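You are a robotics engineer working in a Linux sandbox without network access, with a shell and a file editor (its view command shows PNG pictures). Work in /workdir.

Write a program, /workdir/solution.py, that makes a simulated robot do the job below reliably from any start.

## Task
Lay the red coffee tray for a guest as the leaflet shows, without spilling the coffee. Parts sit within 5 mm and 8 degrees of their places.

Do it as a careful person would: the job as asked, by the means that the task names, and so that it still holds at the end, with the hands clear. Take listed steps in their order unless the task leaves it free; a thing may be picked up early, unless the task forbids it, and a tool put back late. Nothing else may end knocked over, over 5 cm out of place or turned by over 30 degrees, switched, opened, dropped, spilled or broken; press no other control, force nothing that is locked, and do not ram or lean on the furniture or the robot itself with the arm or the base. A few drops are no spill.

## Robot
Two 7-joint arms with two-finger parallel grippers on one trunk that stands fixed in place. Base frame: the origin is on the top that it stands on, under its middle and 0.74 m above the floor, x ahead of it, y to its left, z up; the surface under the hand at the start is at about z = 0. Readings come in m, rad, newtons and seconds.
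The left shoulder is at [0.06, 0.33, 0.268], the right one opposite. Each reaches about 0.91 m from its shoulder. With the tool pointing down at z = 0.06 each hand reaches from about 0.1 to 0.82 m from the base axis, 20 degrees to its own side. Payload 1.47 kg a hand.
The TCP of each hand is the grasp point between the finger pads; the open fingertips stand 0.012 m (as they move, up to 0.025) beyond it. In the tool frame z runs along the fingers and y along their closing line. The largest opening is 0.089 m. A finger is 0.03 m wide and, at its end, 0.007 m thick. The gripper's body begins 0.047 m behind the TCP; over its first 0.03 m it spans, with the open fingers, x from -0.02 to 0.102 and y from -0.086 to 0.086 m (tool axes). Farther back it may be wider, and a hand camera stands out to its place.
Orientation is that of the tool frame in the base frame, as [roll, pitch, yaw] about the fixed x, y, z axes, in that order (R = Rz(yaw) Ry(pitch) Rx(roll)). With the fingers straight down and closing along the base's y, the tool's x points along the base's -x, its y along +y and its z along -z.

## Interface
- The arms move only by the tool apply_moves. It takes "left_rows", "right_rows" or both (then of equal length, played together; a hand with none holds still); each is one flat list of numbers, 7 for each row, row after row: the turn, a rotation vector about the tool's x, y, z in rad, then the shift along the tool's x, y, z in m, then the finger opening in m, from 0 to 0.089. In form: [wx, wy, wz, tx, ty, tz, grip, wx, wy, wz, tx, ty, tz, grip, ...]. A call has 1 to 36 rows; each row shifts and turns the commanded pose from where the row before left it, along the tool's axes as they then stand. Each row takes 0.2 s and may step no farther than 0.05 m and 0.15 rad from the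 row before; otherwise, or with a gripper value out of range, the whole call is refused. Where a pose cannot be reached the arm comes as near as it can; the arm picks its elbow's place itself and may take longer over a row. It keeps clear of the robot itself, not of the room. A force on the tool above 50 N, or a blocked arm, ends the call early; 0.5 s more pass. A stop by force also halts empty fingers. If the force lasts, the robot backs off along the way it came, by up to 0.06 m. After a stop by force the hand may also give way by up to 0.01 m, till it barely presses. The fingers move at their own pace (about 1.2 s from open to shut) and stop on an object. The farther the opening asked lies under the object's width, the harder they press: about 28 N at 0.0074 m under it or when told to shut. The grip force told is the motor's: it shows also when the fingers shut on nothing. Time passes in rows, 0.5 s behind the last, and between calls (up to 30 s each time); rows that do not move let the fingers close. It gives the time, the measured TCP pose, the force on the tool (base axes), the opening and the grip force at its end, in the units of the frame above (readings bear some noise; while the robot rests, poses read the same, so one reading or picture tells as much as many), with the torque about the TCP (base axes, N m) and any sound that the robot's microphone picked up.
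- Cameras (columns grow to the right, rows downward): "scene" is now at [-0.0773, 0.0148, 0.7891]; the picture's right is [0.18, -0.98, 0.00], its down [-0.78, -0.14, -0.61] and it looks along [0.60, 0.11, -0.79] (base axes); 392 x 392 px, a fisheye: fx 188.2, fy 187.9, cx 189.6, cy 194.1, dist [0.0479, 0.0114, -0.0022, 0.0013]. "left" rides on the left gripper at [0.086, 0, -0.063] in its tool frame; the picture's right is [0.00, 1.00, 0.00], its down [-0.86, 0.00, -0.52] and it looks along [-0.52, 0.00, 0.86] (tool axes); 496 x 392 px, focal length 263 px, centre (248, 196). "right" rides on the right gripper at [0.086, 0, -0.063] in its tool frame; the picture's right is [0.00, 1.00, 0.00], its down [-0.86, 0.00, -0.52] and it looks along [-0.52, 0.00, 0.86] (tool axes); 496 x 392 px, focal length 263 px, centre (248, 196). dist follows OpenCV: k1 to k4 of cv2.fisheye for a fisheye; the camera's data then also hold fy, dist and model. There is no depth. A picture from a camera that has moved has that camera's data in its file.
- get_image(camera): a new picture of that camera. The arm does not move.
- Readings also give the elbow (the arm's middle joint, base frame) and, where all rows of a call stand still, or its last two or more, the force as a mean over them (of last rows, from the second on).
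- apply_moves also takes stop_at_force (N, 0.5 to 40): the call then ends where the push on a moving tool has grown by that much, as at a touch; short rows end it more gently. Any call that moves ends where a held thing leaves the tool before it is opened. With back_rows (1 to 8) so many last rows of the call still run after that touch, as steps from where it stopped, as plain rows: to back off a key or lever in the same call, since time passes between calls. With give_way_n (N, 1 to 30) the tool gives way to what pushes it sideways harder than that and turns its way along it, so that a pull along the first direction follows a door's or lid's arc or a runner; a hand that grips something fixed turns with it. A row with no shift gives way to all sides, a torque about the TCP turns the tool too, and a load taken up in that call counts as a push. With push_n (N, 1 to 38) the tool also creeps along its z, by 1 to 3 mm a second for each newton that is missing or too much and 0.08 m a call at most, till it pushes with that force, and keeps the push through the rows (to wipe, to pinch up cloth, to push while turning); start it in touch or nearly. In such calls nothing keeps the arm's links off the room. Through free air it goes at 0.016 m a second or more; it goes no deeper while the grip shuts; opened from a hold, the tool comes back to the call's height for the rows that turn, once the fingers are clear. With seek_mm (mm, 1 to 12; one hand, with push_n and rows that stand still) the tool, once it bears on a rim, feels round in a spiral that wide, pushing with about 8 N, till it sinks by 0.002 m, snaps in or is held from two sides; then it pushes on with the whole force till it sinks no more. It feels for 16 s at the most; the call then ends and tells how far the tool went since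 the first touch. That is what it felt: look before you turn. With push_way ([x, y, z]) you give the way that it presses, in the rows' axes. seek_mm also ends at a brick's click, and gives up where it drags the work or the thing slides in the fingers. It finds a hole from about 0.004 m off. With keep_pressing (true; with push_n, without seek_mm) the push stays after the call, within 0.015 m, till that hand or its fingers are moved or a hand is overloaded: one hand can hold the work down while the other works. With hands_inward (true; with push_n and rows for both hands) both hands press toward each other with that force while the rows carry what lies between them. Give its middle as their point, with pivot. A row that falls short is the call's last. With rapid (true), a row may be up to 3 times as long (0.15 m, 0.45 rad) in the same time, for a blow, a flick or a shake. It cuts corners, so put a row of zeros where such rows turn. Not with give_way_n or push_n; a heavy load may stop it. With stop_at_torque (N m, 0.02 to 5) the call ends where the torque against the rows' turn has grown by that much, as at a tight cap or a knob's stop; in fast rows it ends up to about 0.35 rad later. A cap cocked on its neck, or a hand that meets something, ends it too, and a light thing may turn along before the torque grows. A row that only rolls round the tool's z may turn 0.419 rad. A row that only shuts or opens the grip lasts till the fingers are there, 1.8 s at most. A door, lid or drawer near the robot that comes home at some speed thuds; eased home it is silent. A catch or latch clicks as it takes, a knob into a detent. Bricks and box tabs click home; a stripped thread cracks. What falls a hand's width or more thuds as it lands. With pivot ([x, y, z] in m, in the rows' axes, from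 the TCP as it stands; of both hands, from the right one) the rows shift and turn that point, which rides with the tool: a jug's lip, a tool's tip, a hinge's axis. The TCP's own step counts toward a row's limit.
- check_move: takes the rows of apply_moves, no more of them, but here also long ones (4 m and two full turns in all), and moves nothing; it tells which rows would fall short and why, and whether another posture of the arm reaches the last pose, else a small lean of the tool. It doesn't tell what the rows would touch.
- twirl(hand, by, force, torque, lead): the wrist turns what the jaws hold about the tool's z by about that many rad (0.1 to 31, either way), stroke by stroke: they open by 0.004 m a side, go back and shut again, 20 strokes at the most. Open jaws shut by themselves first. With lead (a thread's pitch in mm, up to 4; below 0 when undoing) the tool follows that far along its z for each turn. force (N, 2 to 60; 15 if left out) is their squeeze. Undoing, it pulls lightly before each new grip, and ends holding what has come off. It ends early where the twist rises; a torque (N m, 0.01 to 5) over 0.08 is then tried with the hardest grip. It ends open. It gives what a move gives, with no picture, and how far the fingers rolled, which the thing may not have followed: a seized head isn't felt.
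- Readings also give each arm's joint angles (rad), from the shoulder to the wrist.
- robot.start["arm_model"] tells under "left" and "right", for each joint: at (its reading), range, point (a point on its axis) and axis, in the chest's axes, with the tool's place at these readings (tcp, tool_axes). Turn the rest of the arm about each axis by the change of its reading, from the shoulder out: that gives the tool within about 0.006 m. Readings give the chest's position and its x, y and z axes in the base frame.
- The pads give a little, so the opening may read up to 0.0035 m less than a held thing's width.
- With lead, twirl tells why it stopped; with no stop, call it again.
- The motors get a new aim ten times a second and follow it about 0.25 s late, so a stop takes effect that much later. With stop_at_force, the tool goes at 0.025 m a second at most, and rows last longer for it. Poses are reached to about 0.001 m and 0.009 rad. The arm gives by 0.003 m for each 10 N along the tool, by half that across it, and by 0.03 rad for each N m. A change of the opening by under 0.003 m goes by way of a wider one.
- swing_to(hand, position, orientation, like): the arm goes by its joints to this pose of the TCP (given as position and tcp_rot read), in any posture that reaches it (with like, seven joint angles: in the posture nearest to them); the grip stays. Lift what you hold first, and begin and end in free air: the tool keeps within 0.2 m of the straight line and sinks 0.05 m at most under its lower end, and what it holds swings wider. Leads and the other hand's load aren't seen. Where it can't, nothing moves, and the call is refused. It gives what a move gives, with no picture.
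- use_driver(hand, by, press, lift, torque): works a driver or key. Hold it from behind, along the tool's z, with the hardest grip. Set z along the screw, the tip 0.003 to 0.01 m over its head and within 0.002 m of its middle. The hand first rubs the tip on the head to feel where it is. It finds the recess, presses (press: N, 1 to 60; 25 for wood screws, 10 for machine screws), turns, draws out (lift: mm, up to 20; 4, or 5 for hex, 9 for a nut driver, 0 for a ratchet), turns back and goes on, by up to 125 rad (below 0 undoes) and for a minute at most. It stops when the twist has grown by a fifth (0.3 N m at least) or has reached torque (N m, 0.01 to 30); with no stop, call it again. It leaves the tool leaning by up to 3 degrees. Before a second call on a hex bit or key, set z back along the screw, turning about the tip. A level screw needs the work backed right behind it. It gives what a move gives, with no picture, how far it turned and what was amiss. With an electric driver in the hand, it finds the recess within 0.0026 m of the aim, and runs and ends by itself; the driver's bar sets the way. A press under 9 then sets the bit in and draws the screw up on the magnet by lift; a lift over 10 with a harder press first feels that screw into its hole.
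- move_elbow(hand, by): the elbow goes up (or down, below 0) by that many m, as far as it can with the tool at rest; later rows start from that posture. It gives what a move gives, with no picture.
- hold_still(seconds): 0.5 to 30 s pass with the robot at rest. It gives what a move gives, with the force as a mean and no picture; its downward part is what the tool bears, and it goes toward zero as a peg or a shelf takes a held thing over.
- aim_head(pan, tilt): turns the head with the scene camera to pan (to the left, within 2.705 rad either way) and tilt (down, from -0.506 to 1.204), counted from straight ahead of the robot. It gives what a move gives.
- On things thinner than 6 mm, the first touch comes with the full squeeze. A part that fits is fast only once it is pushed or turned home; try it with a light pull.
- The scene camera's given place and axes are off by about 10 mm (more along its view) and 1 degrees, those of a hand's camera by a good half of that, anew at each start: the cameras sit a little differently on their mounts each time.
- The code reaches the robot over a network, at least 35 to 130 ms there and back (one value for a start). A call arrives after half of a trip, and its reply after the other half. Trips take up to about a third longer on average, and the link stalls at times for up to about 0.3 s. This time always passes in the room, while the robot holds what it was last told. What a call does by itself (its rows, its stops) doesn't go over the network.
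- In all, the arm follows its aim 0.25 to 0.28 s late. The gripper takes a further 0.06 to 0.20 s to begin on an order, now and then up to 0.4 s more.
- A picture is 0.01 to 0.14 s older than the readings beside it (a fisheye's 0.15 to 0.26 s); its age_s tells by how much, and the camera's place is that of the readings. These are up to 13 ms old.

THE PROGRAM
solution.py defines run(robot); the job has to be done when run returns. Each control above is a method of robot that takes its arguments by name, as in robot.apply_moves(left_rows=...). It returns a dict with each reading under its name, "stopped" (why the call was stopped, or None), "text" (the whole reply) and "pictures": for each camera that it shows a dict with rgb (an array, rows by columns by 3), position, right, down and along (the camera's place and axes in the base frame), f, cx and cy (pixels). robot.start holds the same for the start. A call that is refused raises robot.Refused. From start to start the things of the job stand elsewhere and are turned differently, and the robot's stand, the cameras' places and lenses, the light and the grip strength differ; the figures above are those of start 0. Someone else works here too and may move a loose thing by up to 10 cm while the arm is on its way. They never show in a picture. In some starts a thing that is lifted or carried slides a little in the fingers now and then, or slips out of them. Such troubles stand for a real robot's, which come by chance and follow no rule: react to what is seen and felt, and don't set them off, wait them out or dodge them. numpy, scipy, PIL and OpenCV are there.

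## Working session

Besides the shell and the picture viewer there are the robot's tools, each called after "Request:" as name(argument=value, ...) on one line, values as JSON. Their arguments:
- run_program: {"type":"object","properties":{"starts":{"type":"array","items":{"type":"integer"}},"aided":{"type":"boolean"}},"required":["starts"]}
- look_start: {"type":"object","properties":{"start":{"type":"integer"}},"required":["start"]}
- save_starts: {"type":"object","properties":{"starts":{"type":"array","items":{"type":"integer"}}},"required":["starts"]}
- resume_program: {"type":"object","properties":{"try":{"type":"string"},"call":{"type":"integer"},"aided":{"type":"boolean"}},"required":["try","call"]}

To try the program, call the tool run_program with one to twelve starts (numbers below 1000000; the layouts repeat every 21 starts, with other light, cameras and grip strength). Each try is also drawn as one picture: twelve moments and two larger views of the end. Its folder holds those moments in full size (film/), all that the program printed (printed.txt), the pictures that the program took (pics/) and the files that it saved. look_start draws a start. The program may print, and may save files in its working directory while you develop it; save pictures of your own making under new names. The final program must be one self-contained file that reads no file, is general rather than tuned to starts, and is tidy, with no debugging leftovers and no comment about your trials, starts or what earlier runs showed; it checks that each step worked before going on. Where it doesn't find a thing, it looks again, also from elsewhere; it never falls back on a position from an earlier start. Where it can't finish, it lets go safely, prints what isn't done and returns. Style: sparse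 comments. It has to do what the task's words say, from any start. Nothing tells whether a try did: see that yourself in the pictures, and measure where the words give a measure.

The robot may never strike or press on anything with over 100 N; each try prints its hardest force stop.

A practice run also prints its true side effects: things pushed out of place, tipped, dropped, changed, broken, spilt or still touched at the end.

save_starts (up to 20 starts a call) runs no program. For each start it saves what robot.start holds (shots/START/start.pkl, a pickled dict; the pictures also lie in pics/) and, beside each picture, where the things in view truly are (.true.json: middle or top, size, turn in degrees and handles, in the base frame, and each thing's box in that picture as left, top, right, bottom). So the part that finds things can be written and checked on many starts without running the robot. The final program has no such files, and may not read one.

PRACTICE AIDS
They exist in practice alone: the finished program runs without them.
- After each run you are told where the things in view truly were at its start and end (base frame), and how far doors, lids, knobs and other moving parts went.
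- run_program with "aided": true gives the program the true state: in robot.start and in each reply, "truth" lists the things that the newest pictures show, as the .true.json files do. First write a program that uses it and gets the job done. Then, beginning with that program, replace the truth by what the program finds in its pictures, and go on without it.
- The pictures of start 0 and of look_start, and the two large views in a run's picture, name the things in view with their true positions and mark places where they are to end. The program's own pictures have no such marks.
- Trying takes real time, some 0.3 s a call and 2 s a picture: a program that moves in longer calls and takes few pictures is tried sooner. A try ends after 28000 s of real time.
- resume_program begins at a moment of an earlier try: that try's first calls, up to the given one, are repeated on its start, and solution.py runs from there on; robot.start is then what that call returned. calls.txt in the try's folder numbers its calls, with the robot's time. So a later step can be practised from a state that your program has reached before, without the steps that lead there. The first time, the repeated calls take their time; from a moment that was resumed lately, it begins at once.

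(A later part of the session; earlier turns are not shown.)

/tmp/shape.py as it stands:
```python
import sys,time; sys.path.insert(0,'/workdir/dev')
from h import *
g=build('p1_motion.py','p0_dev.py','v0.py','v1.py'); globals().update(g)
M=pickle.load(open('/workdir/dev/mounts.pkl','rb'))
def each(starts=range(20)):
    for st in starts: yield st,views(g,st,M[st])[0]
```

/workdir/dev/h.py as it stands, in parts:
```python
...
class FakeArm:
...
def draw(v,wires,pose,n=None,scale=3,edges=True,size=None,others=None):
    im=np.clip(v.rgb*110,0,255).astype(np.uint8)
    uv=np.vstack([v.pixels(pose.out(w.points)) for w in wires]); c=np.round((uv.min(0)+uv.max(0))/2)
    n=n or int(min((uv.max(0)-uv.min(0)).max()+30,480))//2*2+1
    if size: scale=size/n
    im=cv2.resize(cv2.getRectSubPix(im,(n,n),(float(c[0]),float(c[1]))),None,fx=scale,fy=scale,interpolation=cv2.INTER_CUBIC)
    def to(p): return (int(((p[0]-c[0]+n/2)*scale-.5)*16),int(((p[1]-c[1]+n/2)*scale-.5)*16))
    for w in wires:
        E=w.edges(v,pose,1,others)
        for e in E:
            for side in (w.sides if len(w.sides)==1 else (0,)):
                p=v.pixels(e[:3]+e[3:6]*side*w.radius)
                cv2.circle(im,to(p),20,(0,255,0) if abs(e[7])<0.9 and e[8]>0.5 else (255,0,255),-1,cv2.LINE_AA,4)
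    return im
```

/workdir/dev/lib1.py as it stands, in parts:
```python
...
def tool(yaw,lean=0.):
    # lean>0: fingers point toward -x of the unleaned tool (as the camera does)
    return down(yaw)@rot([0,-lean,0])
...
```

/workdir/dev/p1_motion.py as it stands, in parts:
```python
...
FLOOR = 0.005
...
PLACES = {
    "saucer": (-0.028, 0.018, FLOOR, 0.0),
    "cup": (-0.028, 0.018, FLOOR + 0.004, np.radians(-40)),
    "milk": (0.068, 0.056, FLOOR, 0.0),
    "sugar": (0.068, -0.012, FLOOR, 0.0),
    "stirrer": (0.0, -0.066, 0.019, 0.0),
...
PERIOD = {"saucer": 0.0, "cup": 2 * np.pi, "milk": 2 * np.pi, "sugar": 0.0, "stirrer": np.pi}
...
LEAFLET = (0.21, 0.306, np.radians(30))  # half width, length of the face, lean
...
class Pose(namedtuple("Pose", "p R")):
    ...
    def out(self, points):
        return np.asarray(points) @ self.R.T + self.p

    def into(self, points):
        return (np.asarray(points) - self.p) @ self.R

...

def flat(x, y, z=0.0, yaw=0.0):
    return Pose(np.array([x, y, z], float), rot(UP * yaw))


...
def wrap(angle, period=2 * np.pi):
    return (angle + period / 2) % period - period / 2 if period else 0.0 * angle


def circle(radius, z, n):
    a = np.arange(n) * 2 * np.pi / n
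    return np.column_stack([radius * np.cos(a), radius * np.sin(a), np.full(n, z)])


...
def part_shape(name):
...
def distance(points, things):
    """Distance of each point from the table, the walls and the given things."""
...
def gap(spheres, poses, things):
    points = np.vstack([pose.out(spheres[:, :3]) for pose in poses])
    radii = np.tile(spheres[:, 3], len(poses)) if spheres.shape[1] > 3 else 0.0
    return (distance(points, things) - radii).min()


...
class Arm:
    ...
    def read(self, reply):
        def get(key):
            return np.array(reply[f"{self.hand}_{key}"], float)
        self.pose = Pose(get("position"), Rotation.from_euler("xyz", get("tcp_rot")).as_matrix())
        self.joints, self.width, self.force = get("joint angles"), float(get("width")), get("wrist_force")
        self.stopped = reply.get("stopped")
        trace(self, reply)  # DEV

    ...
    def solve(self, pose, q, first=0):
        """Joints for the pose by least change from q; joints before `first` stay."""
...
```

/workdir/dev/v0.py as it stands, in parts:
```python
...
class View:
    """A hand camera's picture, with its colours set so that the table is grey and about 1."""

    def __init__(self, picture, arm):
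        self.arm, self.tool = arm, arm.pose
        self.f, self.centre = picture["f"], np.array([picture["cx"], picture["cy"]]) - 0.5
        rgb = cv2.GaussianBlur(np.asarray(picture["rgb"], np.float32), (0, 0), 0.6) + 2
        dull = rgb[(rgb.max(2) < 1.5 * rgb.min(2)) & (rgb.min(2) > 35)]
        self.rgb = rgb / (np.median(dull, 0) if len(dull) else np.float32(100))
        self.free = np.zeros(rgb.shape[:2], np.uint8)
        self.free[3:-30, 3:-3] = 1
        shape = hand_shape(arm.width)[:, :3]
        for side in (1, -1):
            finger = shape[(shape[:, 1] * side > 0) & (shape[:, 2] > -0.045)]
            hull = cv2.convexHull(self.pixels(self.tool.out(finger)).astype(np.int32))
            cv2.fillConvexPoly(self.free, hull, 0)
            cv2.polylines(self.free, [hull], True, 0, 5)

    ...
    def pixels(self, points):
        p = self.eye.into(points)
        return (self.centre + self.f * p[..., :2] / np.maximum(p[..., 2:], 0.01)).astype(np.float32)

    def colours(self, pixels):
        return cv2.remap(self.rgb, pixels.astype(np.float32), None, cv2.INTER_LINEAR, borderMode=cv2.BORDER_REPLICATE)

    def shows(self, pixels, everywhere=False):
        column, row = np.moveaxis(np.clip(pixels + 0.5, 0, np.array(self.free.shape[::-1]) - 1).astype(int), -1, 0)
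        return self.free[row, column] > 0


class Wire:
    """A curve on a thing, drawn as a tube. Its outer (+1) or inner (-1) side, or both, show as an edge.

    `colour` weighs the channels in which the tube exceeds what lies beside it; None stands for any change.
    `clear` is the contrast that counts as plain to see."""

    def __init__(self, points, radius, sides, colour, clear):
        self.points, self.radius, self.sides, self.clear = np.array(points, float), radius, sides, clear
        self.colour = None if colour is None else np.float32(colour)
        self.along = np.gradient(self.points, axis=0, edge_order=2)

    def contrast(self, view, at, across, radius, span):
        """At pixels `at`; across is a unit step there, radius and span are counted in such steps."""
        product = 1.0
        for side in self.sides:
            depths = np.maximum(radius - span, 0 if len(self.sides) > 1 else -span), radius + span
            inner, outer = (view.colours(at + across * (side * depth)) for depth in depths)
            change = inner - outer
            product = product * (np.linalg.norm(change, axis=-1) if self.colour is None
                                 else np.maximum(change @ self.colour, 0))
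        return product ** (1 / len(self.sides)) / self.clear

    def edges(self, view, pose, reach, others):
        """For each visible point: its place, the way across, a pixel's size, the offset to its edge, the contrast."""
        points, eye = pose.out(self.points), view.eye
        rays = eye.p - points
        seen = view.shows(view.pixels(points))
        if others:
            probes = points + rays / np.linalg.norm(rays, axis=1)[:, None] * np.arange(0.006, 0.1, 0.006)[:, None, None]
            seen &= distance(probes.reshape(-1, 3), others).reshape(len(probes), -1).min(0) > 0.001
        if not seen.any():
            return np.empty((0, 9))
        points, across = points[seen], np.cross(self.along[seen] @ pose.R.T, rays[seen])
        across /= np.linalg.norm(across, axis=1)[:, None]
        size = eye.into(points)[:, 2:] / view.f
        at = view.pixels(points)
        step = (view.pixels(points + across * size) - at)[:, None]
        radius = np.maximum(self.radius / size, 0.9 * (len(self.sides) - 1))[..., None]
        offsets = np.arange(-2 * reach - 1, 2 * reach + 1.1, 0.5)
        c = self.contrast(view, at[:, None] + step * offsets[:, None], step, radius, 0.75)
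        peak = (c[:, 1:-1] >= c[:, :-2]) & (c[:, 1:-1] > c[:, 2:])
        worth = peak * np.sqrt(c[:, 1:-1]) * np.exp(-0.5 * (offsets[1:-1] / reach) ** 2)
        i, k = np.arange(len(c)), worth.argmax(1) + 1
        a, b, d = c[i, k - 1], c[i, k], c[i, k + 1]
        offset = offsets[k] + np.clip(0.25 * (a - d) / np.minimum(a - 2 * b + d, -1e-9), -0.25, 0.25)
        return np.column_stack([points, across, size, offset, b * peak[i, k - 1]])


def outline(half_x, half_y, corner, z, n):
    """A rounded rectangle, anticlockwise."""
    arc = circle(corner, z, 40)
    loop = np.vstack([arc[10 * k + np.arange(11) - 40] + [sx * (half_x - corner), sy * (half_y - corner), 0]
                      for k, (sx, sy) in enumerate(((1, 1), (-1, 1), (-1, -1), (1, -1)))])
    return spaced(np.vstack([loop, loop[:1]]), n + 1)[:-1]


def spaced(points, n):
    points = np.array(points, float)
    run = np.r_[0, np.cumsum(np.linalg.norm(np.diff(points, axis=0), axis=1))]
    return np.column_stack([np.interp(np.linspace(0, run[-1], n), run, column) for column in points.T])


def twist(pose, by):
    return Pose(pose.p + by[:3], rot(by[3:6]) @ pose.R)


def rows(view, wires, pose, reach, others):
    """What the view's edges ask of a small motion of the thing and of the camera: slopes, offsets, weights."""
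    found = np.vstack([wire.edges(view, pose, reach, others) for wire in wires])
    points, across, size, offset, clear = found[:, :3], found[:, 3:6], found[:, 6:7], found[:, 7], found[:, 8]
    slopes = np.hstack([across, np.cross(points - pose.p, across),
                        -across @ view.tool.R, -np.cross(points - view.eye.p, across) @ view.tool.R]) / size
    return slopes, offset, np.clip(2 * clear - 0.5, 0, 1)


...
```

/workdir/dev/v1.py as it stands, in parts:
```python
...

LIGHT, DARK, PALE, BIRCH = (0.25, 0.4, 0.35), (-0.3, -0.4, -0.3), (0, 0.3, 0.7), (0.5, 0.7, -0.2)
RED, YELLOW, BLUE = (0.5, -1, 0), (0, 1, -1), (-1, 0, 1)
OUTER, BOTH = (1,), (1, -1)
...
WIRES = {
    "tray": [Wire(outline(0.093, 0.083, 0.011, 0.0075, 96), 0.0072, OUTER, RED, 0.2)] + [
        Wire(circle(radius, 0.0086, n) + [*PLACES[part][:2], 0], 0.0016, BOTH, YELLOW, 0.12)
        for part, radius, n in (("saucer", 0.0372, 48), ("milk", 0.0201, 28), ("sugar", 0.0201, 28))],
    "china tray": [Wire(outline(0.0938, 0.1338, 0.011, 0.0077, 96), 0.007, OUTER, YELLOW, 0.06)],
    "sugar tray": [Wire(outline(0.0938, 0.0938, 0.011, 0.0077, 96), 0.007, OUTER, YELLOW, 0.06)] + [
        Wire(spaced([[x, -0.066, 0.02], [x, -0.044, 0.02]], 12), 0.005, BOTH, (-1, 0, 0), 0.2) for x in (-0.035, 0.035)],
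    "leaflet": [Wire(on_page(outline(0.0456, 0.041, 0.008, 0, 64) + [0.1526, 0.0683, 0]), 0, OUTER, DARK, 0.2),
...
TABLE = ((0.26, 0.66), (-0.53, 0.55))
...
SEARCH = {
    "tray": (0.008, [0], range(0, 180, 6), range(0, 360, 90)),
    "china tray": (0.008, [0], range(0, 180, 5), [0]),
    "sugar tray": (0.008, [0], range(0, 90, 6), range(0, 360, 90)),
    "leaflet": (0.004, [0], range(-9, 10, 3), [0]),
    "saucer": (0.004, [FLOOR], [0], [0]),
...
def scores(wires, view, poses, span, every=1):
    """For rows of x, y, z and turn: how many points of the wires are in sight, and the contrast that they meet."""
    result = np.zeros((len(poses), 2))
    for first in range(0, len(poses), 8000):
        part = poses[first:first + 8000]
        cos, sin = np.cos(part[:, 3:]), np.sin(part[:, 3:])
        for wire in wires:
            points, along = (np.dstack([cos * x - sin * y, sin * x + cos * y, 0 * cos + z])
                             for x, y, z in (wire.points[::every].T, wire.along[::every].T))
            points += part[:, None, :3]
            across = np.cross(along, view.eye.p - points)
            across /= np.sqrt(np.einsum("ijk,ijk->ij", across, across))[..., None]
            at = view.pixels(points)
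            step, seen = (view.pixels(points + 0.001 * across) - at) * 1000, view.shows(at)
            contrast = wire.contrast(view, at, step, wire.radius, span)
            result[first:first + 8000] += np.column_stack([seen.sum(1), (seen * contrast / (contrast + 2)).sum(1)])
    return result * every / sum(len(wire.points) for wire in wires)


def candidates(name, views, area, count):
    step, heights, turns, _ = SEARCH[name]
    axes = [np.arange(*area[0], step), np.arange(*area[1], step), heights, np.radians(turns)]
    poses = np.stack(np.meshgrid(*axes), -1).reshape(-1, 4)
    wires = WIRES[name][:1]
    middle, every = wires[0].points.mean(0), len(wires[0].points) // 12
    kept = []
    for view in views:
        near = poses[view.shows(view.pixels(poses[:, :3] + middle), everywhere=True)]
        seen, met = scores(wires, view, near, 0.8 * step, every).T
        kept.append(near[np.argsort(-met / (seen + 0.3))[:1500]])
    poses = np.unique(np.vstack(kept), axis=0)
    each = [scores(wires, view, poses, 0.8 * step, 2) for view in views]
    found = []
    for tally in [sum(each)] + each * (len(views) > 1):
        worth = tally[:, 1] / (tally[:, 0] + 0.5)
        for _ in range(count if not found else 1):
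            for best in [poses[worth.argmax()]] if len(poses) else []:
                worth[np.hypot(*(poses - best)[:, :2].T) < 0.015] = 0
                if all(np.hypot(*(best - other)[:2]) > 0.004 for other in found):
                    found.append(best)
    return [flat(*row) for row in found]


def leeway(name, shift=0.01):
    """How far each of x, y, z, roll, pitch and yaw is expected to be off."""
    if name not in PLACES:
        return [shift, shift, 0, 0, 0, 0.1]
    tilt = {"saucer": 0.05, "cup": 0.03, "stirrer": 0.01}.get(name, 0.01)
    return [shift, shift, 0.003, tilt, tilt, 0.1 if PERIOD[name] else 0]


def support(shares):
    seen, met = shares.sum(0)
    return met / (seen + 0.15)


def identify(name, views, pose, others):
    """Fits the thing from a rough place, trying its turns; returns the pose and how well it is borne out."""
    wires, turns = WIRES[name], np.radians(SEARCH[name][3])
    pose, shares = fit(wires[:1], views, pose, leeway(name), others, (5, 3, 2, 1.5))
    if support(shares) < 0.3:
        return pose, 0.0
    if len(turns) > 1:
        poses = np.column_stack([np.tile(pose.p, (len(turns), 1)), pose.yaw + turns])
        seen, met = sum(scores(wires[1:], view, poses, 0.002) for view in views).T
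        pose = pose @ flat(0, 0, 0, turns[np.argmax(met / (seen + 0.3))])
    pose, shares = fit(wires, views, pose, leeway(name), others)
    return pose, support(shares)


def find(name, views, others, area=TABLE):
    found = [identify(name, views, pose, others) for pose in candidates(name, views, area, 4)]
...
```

View /tmp/a.png

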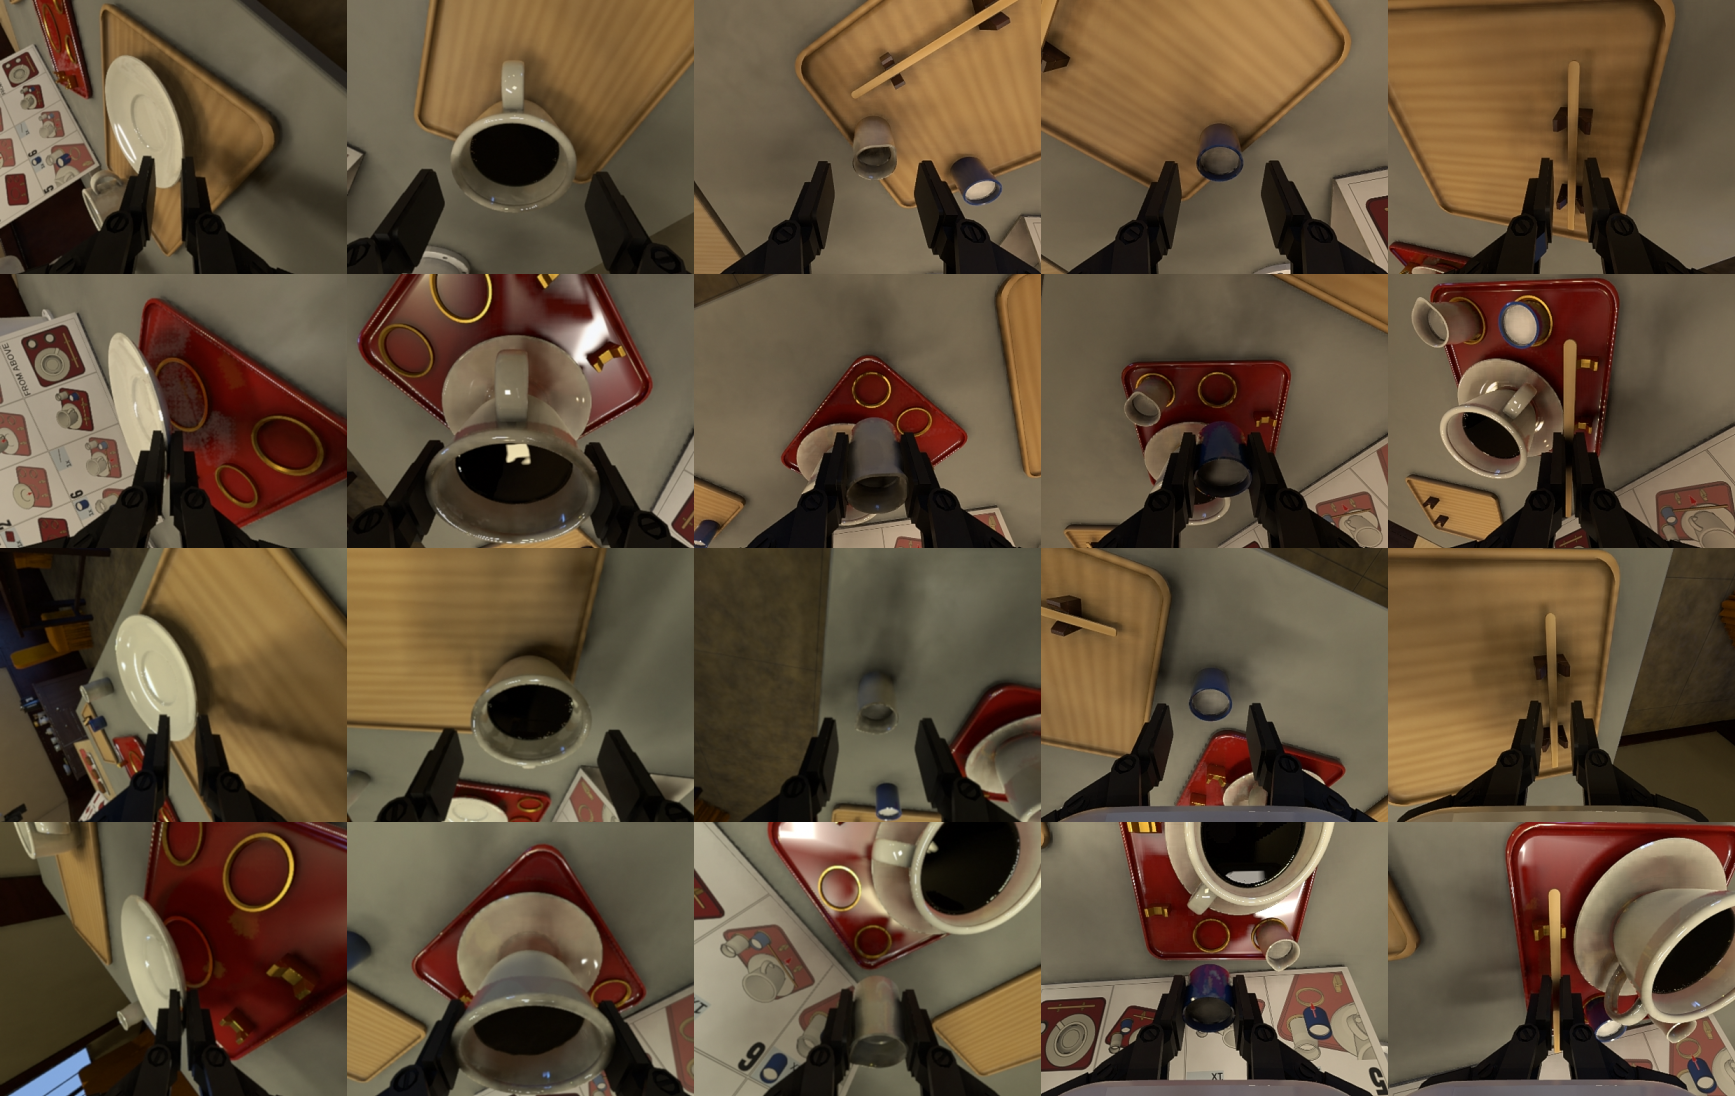

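```bash
cd /workdir; mkdir -p dev/old; cp dev/p1_motion.py dev/v0.py dev/v1.py dev/p0_dev.py dev/old/
python3 - <<'E'
import re
s=open('dev/v0.py').read()
s=s.replace('''    """A hand camera's picture, with its colours set so that the table is grey and about 1."""''','''    """A hand camera's picture as red, green, blue and blueness, set so that the table is grey and about 1."""''')
s=s.replace('''        self.rgb = rgb / (np.median(dull, 0) if len(dull) else np.float32(100))
''','''        rgb /= np.median(dull, 0) if len(dull) else 100
        self.channels = np.dstack([rgb, np.maximum(rgb[..., 2] - np.maximum(rgb[..., 0], rgb[..., 1]), 0)])
''')
s=s.replace('''cv2.remap(self.rgb, pixels.astype(np.float32), None, cv2.INTER_LINEAR, borderMode=cv2.BORDER_REPLICATE)''','''cv2.remap(self.channels, np.float32(pixels), None, cv2.INTER_LINEAR, borderMode=cv2.BORDER_REPLICATE)''')
s=s.replace("def shows(self, pixels, everywhere=False):","def shows(self, pixels):")
s=s.replace('''    `colour` weighs the channels in which the tube exceeds what lies beside it; None stands for any change.
''','''    `colour` weighs the channels in which the tube exceeds what lies beside it;
''')
s=s.replace('''        self.colour = None if colour is None else np.float32(colour)
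        self.along = np.gradient(self.points, axis=0, edge_order=2)''','''        self.colour, self.along = np.float32(colour), np.gradient(self.points, axis=0, edge_order=2)''')
s=s.replace('''            change = inner - outer
            product = product * (np.linalg.norm(change, axis=-1) if self.colour is None
                                 else np.maximum(change @ self.colour, 0))
''','''            product = product * np.maximum((inner - outer) @ self.colour, 0)
''')
a=s.index("    def edges("); b=s.index("def outline(")
s=s[:a]+'''    def edges(self, view, pose, reach, others):
        """For each point: whether it is in sight, the offset to its edge in pixels, the edge's contrast,
        and how that offset follows small motions of the thing and of the camera on its mount."""
        points, eye = pose.out(self.points), view.eye
        rays = eye.p - points
        seen = view.shows(view.pixels(points))
        if others:
            probes = points + unit(rays) * np.arange(0.006, 0.1, 0.006)[:, None, None]
            seen &= distance(probes.reshape(-1, 3), others).reshape(len(probes), -1).min(0) > 0.001
        found = np.zeros((len(points), 15))
        if not seen.any():
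            return found
        points, across = points[seen], unit(np.cross(self.along[seen] @ pose.R.T, rays[seen]))
        size = eye.into(points)[:, 2:] / view.f
        at = view.pixels(points)
        step = (view.pixels(points + across * size) - at)[:, None]
        radius = np.maximum(self.radius / size, 0.9 * (len(self.sides) - 1))[..., None]
        offsets = np.arange(-2 * reach - 1, 2 * reach + 1.1, 0.5)
        c = self.contrast(view, at[:, None] + step * offsets[:, None], step, radius, 0.75)
        peak = (c[:, 1:-1] >= c[:, :-2]) & (c[:, 1:-1] > c[:, 2:])
        worth = peak * np.sqrt(c[:, 1:-1]) * np.exp(-0.5 * (offsets[1:-1] / reach) ** 2)
        i, k = np.arange(len(c)), worth.argmax(1) + 1
        a, b, d = c[i, k - 1], c[i, k], c[i, k + 1]
        offset = offsets[k] + np.clip(0.25 * (a - d) / np.minimum(a - 2 * b + d, -1e-9), -0.25, 0.25)
        slopes = np.hstack([across, np.cross(points - pose.p, across),
                            -across @ view.tool.R, -np.cross(points - eye.p, across) @ view.tool.R]) / size
        found[seen] = np.column_stack([np.ones(len(c)), offset, b * peak[i, k - 1], slopes])
        return found


'''+s[b:]
a=s.index("def rows(")
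s=s[:a]+'''class Fit(namedtuple("Fit", "pose seen met")):
    """A pose, the share of the thing's points that are in sight, and the share of those that lie on an edge."""

    @property
    def worth(self):
        return self.seen * self.met + 0.2 * (1 - self.seen)


def fit(wires, views, pose, leeway, others=None, reaches=(3, 2, 1.5, 1, 1, 1), arm=None):
    """Moves the pose onto the edges in the views, and the camera mount of `arm` too where one is given."""
    spread = np.r_[leeway, [0.005 if arm else 0] * 3, [0.01 if arm else 0] * 3]
    gone = np.zeros(12)
    for reach in reaches:
        found = np.vstack([wire.edges(view, pose, reach, others) for view in views for wire in wires])
        offset, weight, slopes = found[:, 1], np.clip(2 * found[:, 2] - 0.5, 0, 1), found[:, 3:] * spread
        step = np.zeros(12)
        for scale in (reach, reach / 2, reach / 2):
            trust = 0.5 * weight / (1 + ((offset - slopes @ step) / scale) ** 2)
            step = np.linalg.solve(slopes.T * trust @ slopes + np.eye(12), slopes.T * trust @ offset - gone)
        gone += step
        pose = twist(pose, (step * spread)[:6])
        if arm:
            arm.mount = twist(arm.mount, (step * spread)[6:])
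    seen, met = (column.reshape(len(views), -1).sum(0) for column in (found[:, 0], weight * (abs(offset) < 0.9)))
    return Fit(pose, np.mean(seen > 0), (met / np.maximum(seen, 1)).sum() / max((seen > 0).sum(), 1))
'''
open('dev/v0.py','w').write(s)

s=open('dev/v1.py').read()
s=s.replace('''LIGHT, DARK, PALE, BIRCH = (0.25, 0.4, 0.35), (-0.3, -0.4, -0.3), (0, 0.3, 0.7), (0.5, 0.7, -0.2)
RED, YELLOW, BLUE = (0.5, -1, 0), (0, 1, -1), (-1, 0, 1)''','''LIGHT, DARK, PALE, BIRCH = (0.25, 0.4, 0.35, 0), (-0.3, -0.4, -0.3, 0), (0, 0.3, 0.7, 0), (0.5, 0.7, -0.2, 0)
RED, YELLOW, BLUE, WALNUT = (0.5, -1, 0, 0), (0, 1, -1, 0), (0, 0, 0, 1), (-1, 0, 0, 0)''')
s=s.replace("BOTH, (-1, 0, 0), 0.2)","BOTH, WALNUT, 0.2)").replace(", everywhere=True","")
s=s.replace('''            across = np.cross(along, view.eye.p - points)
            across /= np.sqrt(np.einsum("ijk,ijk->ij", across, across))[..., None]
''','''            across = unit(np.cross(along, view.eye.p - points))
''')
a=s.index("def support(")
s=s[:a]+'''def identify(name, views, pose, others):
    """Fits the thing from a rough place, trying its turns."""
    wires, turns = WIRES[name], np.radians(SEARCH[name][3])
    pose = fit(wires[:1], views, pose, leeway(name), others, (5, 3, 2, 1.5)).pose
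    if len(turns) > 1:
        poses = np.column_stack([np.tile(pose.p, (len(turns), 1)), pose.yaw + turns])
        seen, met = sum(scores(wires[1:], view, poses, 0.002) for view in views).T
        pose = pose @ flat(0, 0, 0, turns[np.argmax(met / (seen + 0.3))])
    return fit(wires, views, pose, leeway(name), others)


def find(name, views, others, area=TABLE):
    found = [identify(name, views, pose, others) for pose in candidates(name, views, area, 4)]
    return sorted(found, key=lambda item: -item.worth)
'''
open('dev/v1.py','w').write(s)
s=open('dev/p1_motion.py').read()
s=s.replace('''def flat(x, y,''','''def unit(vectors):
    return vectors / np.sqrt(np.einsum("...i,...i", vectors, vectors))[..., None]


def flat(x, y,''')
open('dev/p1_motion.py','w').write(s)
s=open('dev/h.py').read()
s=s.replace("np.clip(v.rgb*110","np.clip(v.channels[...,:3]*110")
s=s.replace('''        for e in E:
            for side in (w.sides if len(w.sides)==1 else (0,)):
                p=v.pixels(e[:3]+e[3:6]*side*w.radius)
                cv2.circle(im,to(p),20,(0,255,0) if abs(e[7])<0.9 and e[8]>0.5 else (255,0,255),-1,cv2.LINE_AA,4)''','''        for e,P in zip(E,pose.out(w.points)):
            if not e[0]: continue
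            for side in (w.sides if len(w.sides)==1 else (0,)):
                p=v.pixels(P+e[3:6]/np.linalg.norm(e[3:6])*side*w.radius)
                cv2.circle(im,to(p),20,(0,255,0) if abs(e[1])<0.9 and e[2]>0.5 else (255,0,255),-1,cv2.LINE_AA,4)''')
open('dev/h.py','w').write(s)
E
cat > /tmp/cand.py <<'E'
import sys,time; sys.path.insert(0,'/tmp')
from shape import *
R={n:[] for n in sys.argv[1:]}; T=dict.fromkeys(R,0)
for st,V in each():
    truth=[v for v in V if v.tag=='leaflet'][0].truth
    for name in R:
        t0=time.time()
        U=[v for v in V if v.tag in(('leaflet',) if name=='leaflet' else ('survey','leaflet'))]
        t=truth[name]; others={k:p for k,p in truth.items() if k in('cup','saucer') and k!=name} if name=='china tray' else None
        C=find(name,U,others,((0.2,0.36),(-0.14,0.14)) if name=='leaflet' else TABLE)
        good=[c for c in C if np.hypot(*(c[0].p-t.p)[:2])<0.008]; bad=[c for c in C if np.hypot(*(c[0].p-t.p)[:2])>=0.008]
        per={'china tray':np.pi}.get(name,PERIOD.get(name,2*np.pi))
        e=np.r_[(good[0][0].p-t.p)*1000,np.degrees(wrap(good[0][0].yaw-t.yaw,per)),np.degrees(good[0][0].tilt),good[0].worth] if good else np.r_[0,0,0,0,0,0]
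        R[name].append(np.r_[e,bad[0].worth if bad else 0]); T[name]+=time.time()-t0
        if bad and bad[0].worth>0.5: print(st,name,'false',bad[0].pose.p.round(3),np.round(bad[0][1:],2),'true',t.p.round(3))
for name,r in R.items():
    r=np.array(r); print(name,f'{T[name]/20:.1f}s rms',np.sqrt((r[:,:5]**2).mean(0)).round(2),'max',abs(r[:,:5]).max(0).round(1)); print('  good',*r[:,5].round(2)); print('  bad ',*r[:,6].round(2))
    if abs(r[:,3]).max()>3: print('  yaw',*r[:,3].round(0))
E
(python3 /tmp/cand.py sugar milk stirrer cup > /tmp/o1.txt 2>&1 &  python3 /tmp/cand.py "china tray" "sugar tray" tray saucer leaflet > /tmp/o2.txt 2>&1; wait); cat /tmp/o1.txt /tmp/o2.txt
```

```text
0 stirrer false [0.471 0.358 0.006] [1.   0.86] true [0.464 0.351 0.019]
1 milk false [ 0.273 -0.103  0.004] [1.   0.81] true [0.335 0.316 0.   ]
1 stirrer false [0.586 0.241 0.009] [1.   0.81] true [0.576 0.235 0.019]
2 stirrer false [0.513 0.382 0.011] [1.   0.81] true [0.513 0.362 0.019]
3 stirrer false [0.575 0.265 0.023] [1.   0.83] true [0.575 0.255 0.019]
4 stirrer false [0.486 0.405 0.016] [1.   0.91] true [0.488 0.396 0.019]
5 stirrer false [0.575 0.222 0.003] [1.   0.87] true [0.562 0.224 0.019]
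6 stirrer false [0.506 0.386 0.009] [1.   0.88] true [0.498 0.366 0.019]
7 milk false [ 0.289 -0.112  0.004] [1.   0.71] true [0.437 0.358 0.005]
7 stirrer false [0.476 0.394 0.004] [1.   0.87] true [0.47  0.369 0.019]
8 stirrer false [0.517 0.284 0.006] [1.   0.88] true [0.509 0.275 0.019]
9 stirrer false [ 0.434 -0.259  0.009] [1.  0.8] true [0.484 0.208 0.019]
10 stirrer false [ 0.518 -0.306  0.009] [1.   0.89] true [0.497 0.16  0.019]
11 stirrer false [0.513 0.369 0.011] [1.   0.88] true [0.505 0.35  0.019]
12 milk false [ 0.276 -0.084  0.004] [1.   0.77] true [0.504 0.418 0.005]
12 stirrer false [0.535 0.325 0.021] [1.   0.83] true [0.541 0.341 0.019]
13 stirrer false [0.485 0.263 0.004] [1.   0.87] true [0.478 0.267 0.019]
14 stirrer false [0.592 0.216 0.007] [1.   0.86] true [0.582 0.205 0.019]
15 sugar false [0.503 0.092 0.014] [1.   0.51] true [0.595 0.308 0.   ]
15 stirrer false [ 0.507 -0.263  0.009] [1.   0.87] true [0.487 0.286 0.019]
16 milk false [0.273 0.132 0.005] [1.   0.53] true [0.324 0.095 0.   ]
16 stirrer false [0.529 0.255 0.008] [1.   0.86] true [0.522 0.245 0.019]
17 stirrer false [ 0.532 -0.15   0.009] [1.  0.9] true [0.519 0.339 0.019]
18 stirrer false [ 0.467 -0.153  0.009] [1.  0.8] true [0.489 0.237 0.019]
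19 stirrer false [ 0.51  -0.2    0.009] [1.   0.84] true [0.533 0.254 0.019]
sugar 1.5s rms [0.89 0.62 1.05 0.   0.19] max [1.7 1.8 3.1 0.  0.4]
  good 0.91 0.88 0.9 0.94 0.74 0.9 0.88 0.71 0.87 0.66 0.73 0.86 0.92 0.81 0.8 0.82 0.94 0.99 0.84 0.96
  bad  0.24 0.43 0.31 0.19 0.22 0.39 0.38 0.35 0.34 0.31 0.22 0.28 0.2 0.31 0.25 0.51 0.47 0.42 0.33 0.36
milk 1.7s rms [0.75 0.69 1.09 1.58 0.17] max [1.8 2.  3.2 4.5 0.4]
  good 0.99 0.98 1.0 1.0 0.99 1.0 1.0 0.91 0.88 0.95 1.0 0.96 1.0 1.0 0.97 1.0 0.96 1.0 1.0 1.0
  bad  0.44 0.81 0.43 0.29 0.37 0.43 0.45 0.71 0.29 0.5 0.5 0.45 0.77 0.44 0.35 0.45 0.53 0.45 0.22 0.44
  yaw -0.0 -1.0 -1.0 1.0 -0.0 1.0 1.0 0.0 -4.0 3.0 1.0 1.0 1.0 0.0 2.0 0.0 0.0 -1.0 -2.0 1.0
stirrer 20.3s rms [2.22 0.94 3.54 0.29 0.11] max [ 6.9  3.4 13.6  0.5  0.2]
  good 0.84 0.91 1.0 1.0 0.98 0.99 1.0 0.98 1.0 0.91 1.0 1.0 1.0 0.0 0.99 1.0 0.97 0.99 1.0 1.0
  bad  0.86 0.81 0.81 0.83 0.91 0.87 0.88 0.87 0.88 0.8 0.89 0.88 0.83 0.87 0.86 0.87 0.86 0.9 0.8 0.84
cup 0.7s rms [0.66 0.53 0.95 0.32 0.68] max [1.3 1.  2.  0.6 1.1]
  good 0.98 0.96 0.97 0.98 0.99 1.0 1.0 0.98 1.0 0.99 0.99 1.0 0.99 0.99 1.0 0.93 0.98 0.96 0.95 0.99
  bad  0.47 0.45 0.39 0.44 0.43 0.33 0.47 0.45 0.33 0.41 0.47 0.37 0.48 0.3 0.33 0.41 0.39 0.31 0.32 0.24
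0 china tray false [0.37  0.353 0.   ] [0.91 0.68] true [ 0.467 -0.261  0.   ]
0 sugar tray false [ 0.508 -0.268  0.   ] [1.   0.53] true [0.409 0.352 0.   ]
1 china tray false [0.562 0.237 0.   ] [1.   0.57] true [ 0.454 -0.365  0.   ]
1 sugar tray false [ 0.414 -0.368  0.   ] [1.   0.55] true [0.522 0.243 0.   ]
2 china tray false [0.425 0.331 0.   ] [1.   0.59] true [ 0.474 -0.221  0.   ]
2 sugar tray false [ 0.438 -0.235  0.   ] [1.   0.55] true [0.461 0.344 0.   ]
3 china tray false [0.561 0.257 0.   ] [1.   0.62] true [ 0.445 -0.327  0.   ]
3 sugar tray false [0.508 0.265 0.   ] [1.   0.53] true [0.521 0.263 0.   ]
4 china tray false [ 0.469 -0.281  0.   ] [0.92 0.64] true [ 0.482 -0.279  0.   ]
4 sugar tray false [ 0.443 -0.287  0.   ] [1.   0.57] true [0.44  0.369 0.   ]
5 china tray false [0.508 0.185 0.   ] [1.   0.64] true [ 0.468 -0.249  0.   ]
5 sugar tray false [0.494 0.224 0.   ] [1.   0.56] true [0.507 0.224 0.   ]
6 china tray false [0.406 0.377 0.   ] [0.92 0.67] true [ 0.48  -0.287  0.   ]
6 sugar tray false [ 0.441 -0.29   0.   ] [1.   0.56] true [0.444 0.372 0.   ]
7 china tray false [0.376 0.363 0.   ] [0.91 0.66] true [ 0.476 -0.151  0.   ]
8 china tray false [0.414 0.275 0.   ] [0.97 0.63] true [ 0.468 -0.267  0.   ]
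8 sugar tray false [ 0.431 -0.255  0.   ] [1.   0.55] true [0.454 0.275 0.   ]
9 china tray false [0.391 0.199 0.   ] [1.   0.59] true [ 0.449 -0.358  0.   ]
10 china tray false [0.403 0.169 0.   ] [1.   0.65] true [ 0.453 -0.403  0.   ]
10 sugar tray false [ 0.413 -0.402  0.   ] [1.   0.56] true [0.442 0.165 0.   ]
11 china tray false [0.458 0.398 0.   ] [1.   0.61] true [ 0.484 -0.282  0.   ]
11 sugar tray false [ 0.445 -0.276  0.   ] [1.   0.52] true [0.451 0.358 0.   ]
12 china tray false [ 0.452 -0.274  0.   ] [0.9  0.67] true [ 0.466 -0.278  0.   ]
12 sugar tray false [ 0.428 -0.268  0.   ] [1.   0.59] true [0.49  0.362 0.   ]
13 china tray false [0.383 0.26  0.   ] [0.97 0.63] true [ 0.469 -0.389  0.   ]
13 sugar tray false [ 0.431 -0.379  0.   ] [1.   0.55] true [0.423 0.263 0.   ]
14 china tray false [0.567 0.205 0.   ] [1.   0.57] true [ 0.493 -0.352  0.   ]
14 sugar tray false [ 0.454 -0.358  0.   ] [1.   0.62] true [0.527 0.203 0.   ]
15 china tray false [0.395 0.264 0.   ] [0.97 0.61] true [ 0.48  -0.361  0.   ]
15 sugar tray false [ 0.441 -0.36   0.   ] [1.   0.56] true [0.433 0.273 0.   ]
16 china tray false [0.428 0.252 0.   ] [1.  0.6] true [ 0.476 -0.378  0.   ]
16 sugar tray false [ 0.437 -0.376  0.   ] [1.  0.6] true [0.467 0.249 0.   ]
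17 china tray false [0.504 0.338 0.   ] [1.   0.63] true [ 0.469 -0.249  0.   ]
18 china tray false [0.401 0.271 0.   ] [0.99 0.62] true [ 0.491 -0.255  0.   ]
18 sugar tray false [ 0.452 -0.251  0.   ] [1.   0.51] true [0.438 0.257 0.   ]
19 china tray false [0.441 0.276 0.   ] [1.   0.61] true [ 0.443 -0.296  0.   ]
19 sugar tray false [ 0.404 -0.294  0.   ] [1.   0.52] true [0.479 0.266 0.   ]
china tray 2.3s rms [0.74 0.32 0.   0.29 0.  ] max [1.5 0.6 0.  0.6 0. ]
  good 0.82 0.78 0.86 0.71 0.9 0.82 0.83 0.73 0.92 0.72 0.82 0.75 0.95 0.73 0.77 0.73 0.87 0.83 0.81 0.8
  bad  0.63 0.57 0.59 0.62 0.61 0.64 0.63 0.62 0.62 0.59 0.65 0.61 0.62 0.62 0.57 0.6 0.6 0.63 0.61 0.61
sugar tray 1.1s rms [0.89 0.45 0.   0.29 0.  ] max [2.  1.  0.  0.6 0. ]
  good 0.87 0.79 0.88 0.88 0.86 0.86 0.87 0.86 0.89 0.69 0.85 0.87 0.82 0.88 0.8 0.85 0.84 0.88 0.85 0.83
  bad  0.53 0.55 0.55 0.53 0.57 0.56 0.56 0.5 0.55 0.48 0.56 0.52 0.59 0.55 0.62 0.56 0.6 0.5 0.51 0.52
tray 2.1s rms [0.29 0.34 0.   0.33 0.  ] max [0.5 0.6 0.  0.7 0. ]
  good 0.95 0.87 0.91 0.95 0.9 0.91 0.95 0.95 0.94 0.92 0.9 0.92 0.91 0.94 0.88 0.92 0.92 0.91 0.91 0.91
  bad  0.24 0.2 0.07 0.06 0.11 0.08 0.34 0.25 0.0 0.18 0.16 0.0 0.25 0.17 0.19 0.19 0.17 0.0 0.25 0.14
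saucer 0.6s rms [0.84 0.43 0.57 0.   0.91] max [1.9 0.8 1.6 0.  2.6]
  good 0.97 0.98 0.99 0.99 0.96 0.97 0.98 0.95 0.97 0.98 0.98 0.99 0.98 0.99 0.96 0.98 0.96 0.96 0.98 0.99
  bad  0.16 0.24 0.19 0.19 0.2 0.2 0.22 0.23 0.21 0.23 0.28 0.25 0.2 0.17 0.28 0.25 0.2 0.18 0.21 0.29
leaflet 0.1s rms [0.8  0.93 0.   0.36 0.  ] max [1.5 1.9 0.  0.6 0. ]
  good 1.0 1.0 0.97 1.0 1.0 1.0 1.0 1.0 1.0 1.0 1.0 1.0 1.0 1.0 1.0 1.0 0.98 1.0 1.0 1.0
  bad  0.0 0.0 0.0 0.0 0.0 0.0 0.0 0.0 0.0 0.0 0.0 0.0 0.0 0.0 0.0 0.0 0.0 0.0 0.0 0.0
```

```bash
cd /workdir; cat > dev/v1.py <<'E'


# ---------------------------------------------------------------- finding things

def spouted(first, last, n):
    a = np.radians(np.linspace(first, last, n))
    r = 0.01506 + 0.0037 * np.exp(-(a / 0.37) ** 2)
    return np.column_stack([r * np.cos(a), r * np.sin(a), np.full(n, 0.0481)])


def on_page(points):
    u, v = np.array(points)[:, :2].T
    return np.column_stack([-v * np.sin(LEAFLET[2]), u, v * np.cos(LEAFLET[2])])


LIGHT, DARK, PALE, BIRCH = (0.25, 0.4, 0.35, 0), (-0.3, -0.4, -0.3, 0), (0, 0.3, 0.7, 0), (0.5, 0.7, -0.2, 0)
RED, YELLOW, BLUE, WALNUT = (0.5, -1, 0, 0), (0, 1, -1, 0), (0, 0, 0, 1), (-1, 0, 0, 0)
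OUTER, BOTH = (1,), (1, -1)
# The first wire finds a thing; the others tell its turn and add to the fit.
WIRES = {
    "tray": [Wire(outline(0.093, 0.083, 0.011, 0.0075, 96), 0.0072, OUTER, RED, 0.2)] + [
        Wire(circle(radius, 0.0086, n) + [*PLACES[part][:2], 0], 0.0016, BOTH, YELLOW, 0.12)
        for part, radius, n in (("saucer", 0.0372, 48), ("milk", 0.0201, 28), ("sugar", 0.0201, 28))],
    "china tray": [Wire(outline(0.0938, 0.1338, 0.011, 0.0077, 96), 0.007, OUTER, YELLOW, 0.06)],
    "sugar tray": [Wire(outline(0.0938, 0.0938, 0.011, 0.0077, 96), 0.007, OUTER, YELLOW, 0.06)] + [
        Wire(spaced([[x, -0.066, 0.02], [x, -0.044, 0.02]], 12), 0.005, BOTH, WALNUT, 0.2) for x in (-0.035, 0.035)],
    "leaflet": [Wire(on_page(outline(0.0456, 0.041, 0.008, 0, 64) + [0.1526, 0.0683, 0]), 0, OUTER, DARK, 0.2),
                Wire(on_page(spaced([[-0.2, 0.004], [0.2, 0.004]], 32)), 0, OUTER, LIGHT, 0.1)],
    "saucer": [Wire(circle(0.0636, 0.0195, 96), 0.001, OUTER, PALE, 0.12),
               Wire(circle(0.029, 0.0069, 24), 0.0006, BOTH, DARK, 0.04)],
    "cup": [Wire(circle(0.0392, 0.0682, 96), 0.0025, BOTH, PALE, 0.1),
            Wire(spaced([[0.046, 0, 0.0576], [0.051, 0, 0.0586], [0.056, 0, 0.057], [0.063, 0, 0.049]], 16),
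                 0.0065, BOTH, PALE, 0.1)],
    "milk": [Wire(spouted(45, 315, 48), 0.0009, BOTH, LIGHT, 0.07),
             Wire(spouted(-41, 41, 20), 0.0009, BOTH, LIGHT, 0.07)],
    "sugar": [Wire(circle(0.0159, 0.0337, 48), 0.0011, BOTH, BLUE, 0.05)],
    "stirrer": [Wire(spaced([[-0.066, 0, 0.0015], [0.066, 0, 0.0015]], 36), 0.003, BOTH, BIRCH, 0.06)] + [
        Wire(spaced([[x, -0.02 * x, 0.0015], [x, 0.02 * x, 0.0015]], 12), 0, OUTER, BIRCH, 0.06) for x in (-0.07, 0.07)],
}
TABLE = ((0.25, -0.53), (0.66, 0.55))
# Grid step, heights of the foot, and turns in degrees at which the first wire is tried; then turns to add.
SEARCH = {
    "tray": (0.008, [0], range(0, 180, 6), range(0, 360, 90)),
    "china tray": (0.008, [0], range(0, 180, 5), [0]),
    "sugar tray": (0.008, [0], range(0, 90, 6), range(0, 360, 90)),
    "leaflet": (0.004, [0], range(-9, 10, 3), [0]),
    "saucer": (0.004, [FLOOR], [0], [0]),
    "cup": (0.003, [FLOOR], [0], range(0, 360, 3)),
    "milk": (0.002, [0, FLOOR], [0], range(0, 360, 5)),
    "sugar": (0.002, [0, FLOOR], [0], [0]),
    "stirrer": (0.004, [0.004, 0.016], range(0, 180, 3), [0]),
}


def scores(wires, view, poses, span, every=1):
    """For rows of x, y, z and turn: the share of the wires' points in sight, and the contrast that they meet."""
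    result = np.zeros((len(poses), 2))
    for first in range(0, len(poses), 8000):
        part = poses[first:first + 8000]
        cos, sin = np.cos(part[:, 3:]), np.sin(part[:, 3:])
        for wire in wires:
            points, along = (np.dstack([cos * x - sin * y, sin * x + cos * y, 0 * cos + z])
                             for x, y, z in (wire.points[every // 2::every].T, wire.along[every // 2::every].T))
            points += part[:, None, :3]
            across = unit(np.cross(along, view.eye.p - points))
            at = view.pixels(points)
            step, seen = (view.pixels(points + 0.001 * across) - at) * 1000, view.shows(at)
            contrast = wire.contrast(view, at, step, wire.radius, span)
            result[first:first + 8000] += np.column_stack([seen.sum(1), (seen * contrast / (contrast + 2)).sum(1)])
    return result * every / sum(len(wire.points) for wire in wires)


def candidates(name, views, area):
    step, heights, turns, _ = SEARCH[name]
    axes = [np.arange(low, high, step) for low, high in zip(*area)] + [heights, np.radians(turns)]
    poses = np.stack(np.meshgrid(*axes), -1).reshape(-1, 4)
    wires = WIRES[name] if name == "stirrer" else WIRES[name][:1]
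    middle, every = wires[0].points.mean(0), 12 if name == "stirrer" else len(wires[0].points) // 12
    kept = []
    for view in views:
        near = poses[view.shows(view.pixels(poses[:, :3] + middle))]
        seen, met = scores(wires, view, near, 0.8 * step, every).T
        kept.append(near[np.argsort(-met / (seen + 0.3))[:3000]])
    poses = np.unique(np.vstack(kept), axis=0)
    if not len(poses):
        return []
    each = [scores(wires, view, poses, 0.8 * step, 2) for view in views]
    found = []
    for tally, count in [(sum(each), 5)] + [(tally, 1) for tally in each]:
        worth = tally[:, 1] / (tally[:, 0] + 0.5)
        for _ in range(count):
            best = poses[worth.argmax()]
            worth[np.hypot(*(poses - best)[:, :2].T) < 0.015] = 0
            if all(np.hypot(*(best - other)[:2]) > 0.004 for other in found):
                found.append(best)
    return [flat(*row) for row in found]


def leeway(name, tilt=0.0):
    """How far each of x, y, z, roll, pitch and yaw is expected to be off."""
    return [0.01, 0.01, 0.004 * (name in PLACES), tilt, tilt, 0.1 * bool(PERIOD.get(name, 1))]


def identify(name, views, pose, others):
    """Fits the thing from a rough place, trying its turns. A part is taken as level unless it plainly tilts."""
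    wires, turns, tilt = WIRES[name], np.radians(SEARCH[name][3]), 0.06 * (name in PLACES)
    pose = fit(wires[:1] if len(turns) > 1 else wires, views, pose, leeway(name, tilt), others, (5, 3, 2, 1.5)).pose
    if len(turns) > 1:
        poses = np.column_stack([np.tile(pose.p, (len(turns), 1)), pose.yaw + turns])
        poses[:, :2] += wires[0].points[0, 2] * pose.R[:2, 2]
        seen, met = sum(scores(wires[1:], view, poses, 0.002) for view in views).T
        pose = pose @ flat(0, 0, 0, turns[np.argmax(met / (seen + 0.3))])
    found = fit(wires, views, pose, leeway(name, tilt), others)
    if tilt and found.pose.tilt < np.radians(3):
        return fit(wires, views, flat(*found.pose.p, found.pose.yaw), leeway(name), others)
    return found


def find(name, views, others, area=TABLE):
    """The likely poses of the thing, best first."""
    found = []
    for each in sorted((identify(name, views, pose, others) for pose in candidates(name, views, area)),
                       key=lambda each: -each.worth):
        fresh = all(np.linalg.norm(each.pose.p - other.pose.p) > 0.01 for other in found)
        room = gap(part_shape(name), [each.pose], others) if name in PLACES else 0.0
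        if each.worth > 0.5 and fresh and room > -0.01:
            found.append(each)
    return found
E
sed -i 's/((0.2,0.36),(-0.14,0.14))/((0.2,-0.14),(0.36,0.14))/; s/others={k:p for k,p in truth.items() if k in(.cup.,.saucer.) and k!=name} if name==.china tray. else None/others={k:p for k,p in truth.items() if k!=name and (name in PLACES and k not in PLACES or k in("cup","saucer"))}/; s/bad\[0\].worth>0.5/bad[0].worth>0.66/' /tmp/cand.py
(python3 /tmp/cand.py stirrer > /tmp/o1.txt 2>&1 &  python3 /tmp/cand.py sugar milk cup saucer > /tmp/o2.txt 2>&1; wait); cat /tmp/o1.txt /tmp/o2.txt
```

```text
0 stirrer false [0.471 0.375 0.004] [0.92 0.75] true [0.464 0.351 0.019]
1 stirrer false [ 0.27  -0.097  0.004] [1.   0.78] true [0.576 0.235 0.019]
2 stirrer false [ 0.25  -0.135  0.004] [1.   0.79] true [0.513 0.362 0.019]
3 stirrer false [0.572 0.225 0.019] [0.98 0.71] true [0.575 0.255 0.019]
4 stirrer false [0.481 0.414 0.016] [0.93 0.83] true [0.488 0.396 0.019]
5 stirrer false [ 0.525 -0.147  0.009] [1.   0.78] true [0.562 0.224 0.019]
6 stirrer false [ 0.269 -0.089  0.016] [1.   0.74] true [0.498 0.366 0.019]
7 stirrer false [0.476 0.393 0.005] [0.92 0.78] true [0.47  0.369 0.019]
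8 stirrer false [0.516 0.297 0.006] [0.93 0.74] true [0.509 0.275 0.019]
9 stirrer false [ 0.275 -0.126  0.006] [1.   0.86] true [0.484 0.208 0.019]
10 stirrer false [0.498 0.173 0.02 ] [0.98 0.72] true [0.497 0.16  0.019]
11 stirrer false [0.543 0.322 0.014] [1.   0.85] true [0.505 0.35  0.019]
12 stirrer false [0.572 0.304 0.014] [1.   0.86] true [0.541 0.341 0.019]
13 stirrer false [0.481 0.237 0.017] [0.97 0.77] true [0.478 0.267 0.019]
14 stirrer false [0.595 0.216 0.003] [0.93 0.8 ] true [0.582 0.205 0.019]
15 stirrer false [0.534 0.276 0.008] [1.   0.78] true [0.487 0.286 0.019]
16 stirrer false [0.44  0.21  0.003] [0.8  0.83] true [0.522 0.245 0.019]
17 stirrer false [ 0.532 -0.15   0.009] [1.   0.82] true [0.519 0.339 0.019]
18 stirrer false [0.499 0.257 0.014] [0.97 0.72] true [0.489 0.237 0.019]
19 stirrer false [0.543 0.275 0.012] [0.93 0.77] true [0.533 0.254 0.019]
stirrer 17.9s rms [0.6  0.42 0.76 0.3  0.  ] max [1.3 1.  2.  0.5 0. ]
  good 0.95 0.85 0.95 0.95 0.94 0.94 0.95 0.91 0.95 0.84 0.96 0.95 0.95 0.95 0.99 0.95 0.95 0.94 0.95 0.95
  bad  0.71 0.78 0.79 0.7 0.79 0.78 0.74 0.73 0.7 0.86 0.72 0.85 0.86 0.75 0.76 0.78 0.71 0.82 0.7 0.73
sugar 2.8s rms [0.97 0.52 1.06 0.   0.71] max [2.3 1.1 2.7 0.  3.2]
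  good 0.9 0.88 0.9 0.94 0.77 0.91 0.88 0.72 0.87 0.66 0.73 0.87 0.92 0.81 0.8 0.82 0.94 0.99 0.83 0.96
  bad  0.0 0.52 0.0 0.0 0.0 0.0 0.0 0.0 0.0 0.0 0.0 0.0 0.0 0.0 0.0 0.57 0.0 0.0 0.0 0.51
milk 3.3s rms [0.56 0.5  0.83 1.14 0.  ] max [1.2 1.1 1.9 2.5 0. ]
  good 0.99 0.98 1.0 1.0 1.0 1.0 1.0 0.9 0.89 0.95 1.0 0.97 1.0 1.0 0.98 1.0 0.96 1.0 1.0 1.0
  bad  0.0 0.51 0.51 0.0 0.54 0.54 0.0 0.0 0.0 0.0 0.0 0.0 0.0 0.0 0.0 0.0 0.0 0.0 0.0 0.0
cup 2.0s rms [0.38 0.43 0.97 0.34 0.  ] max [0.8 0.9 2.  0.8 0. ]
  good 0.98 0.95 0.98 0.99 0.99 0.99 1.0 0.98 1.0 0.99 0.99 0.99 0.99 1.0 1.0 0.95 0.98 0.96 0.95 0.97
  bad  0.0 0.0 0.0 0.0 0.0 0.0 0.0 0.0 0.0 0.0 0.0 0.0 0.0 0.0 0.0 0.0 0.0 0.0 0.0 0.0
saucer 1.9s rms [0.7  0.49 0.63 0.   0.  ] max [2.1 1.  1.7 0.  0. ]
  good 0.97 0.98 0.99 0.97 0.94 0.97 0.97 0.87 0.97 0.98 0.98 0.99 0.98 0.99 0.97 0.97 0.96 0.95 0.74 0.99
  bad  0.0 0.0 0.0 0.0 0.0 0.0 0.0 0.0 0.0 0.0 0.0 0.0 0.0 0.0 0.0 0.0 0.0 0.0 0.0 0.0
```

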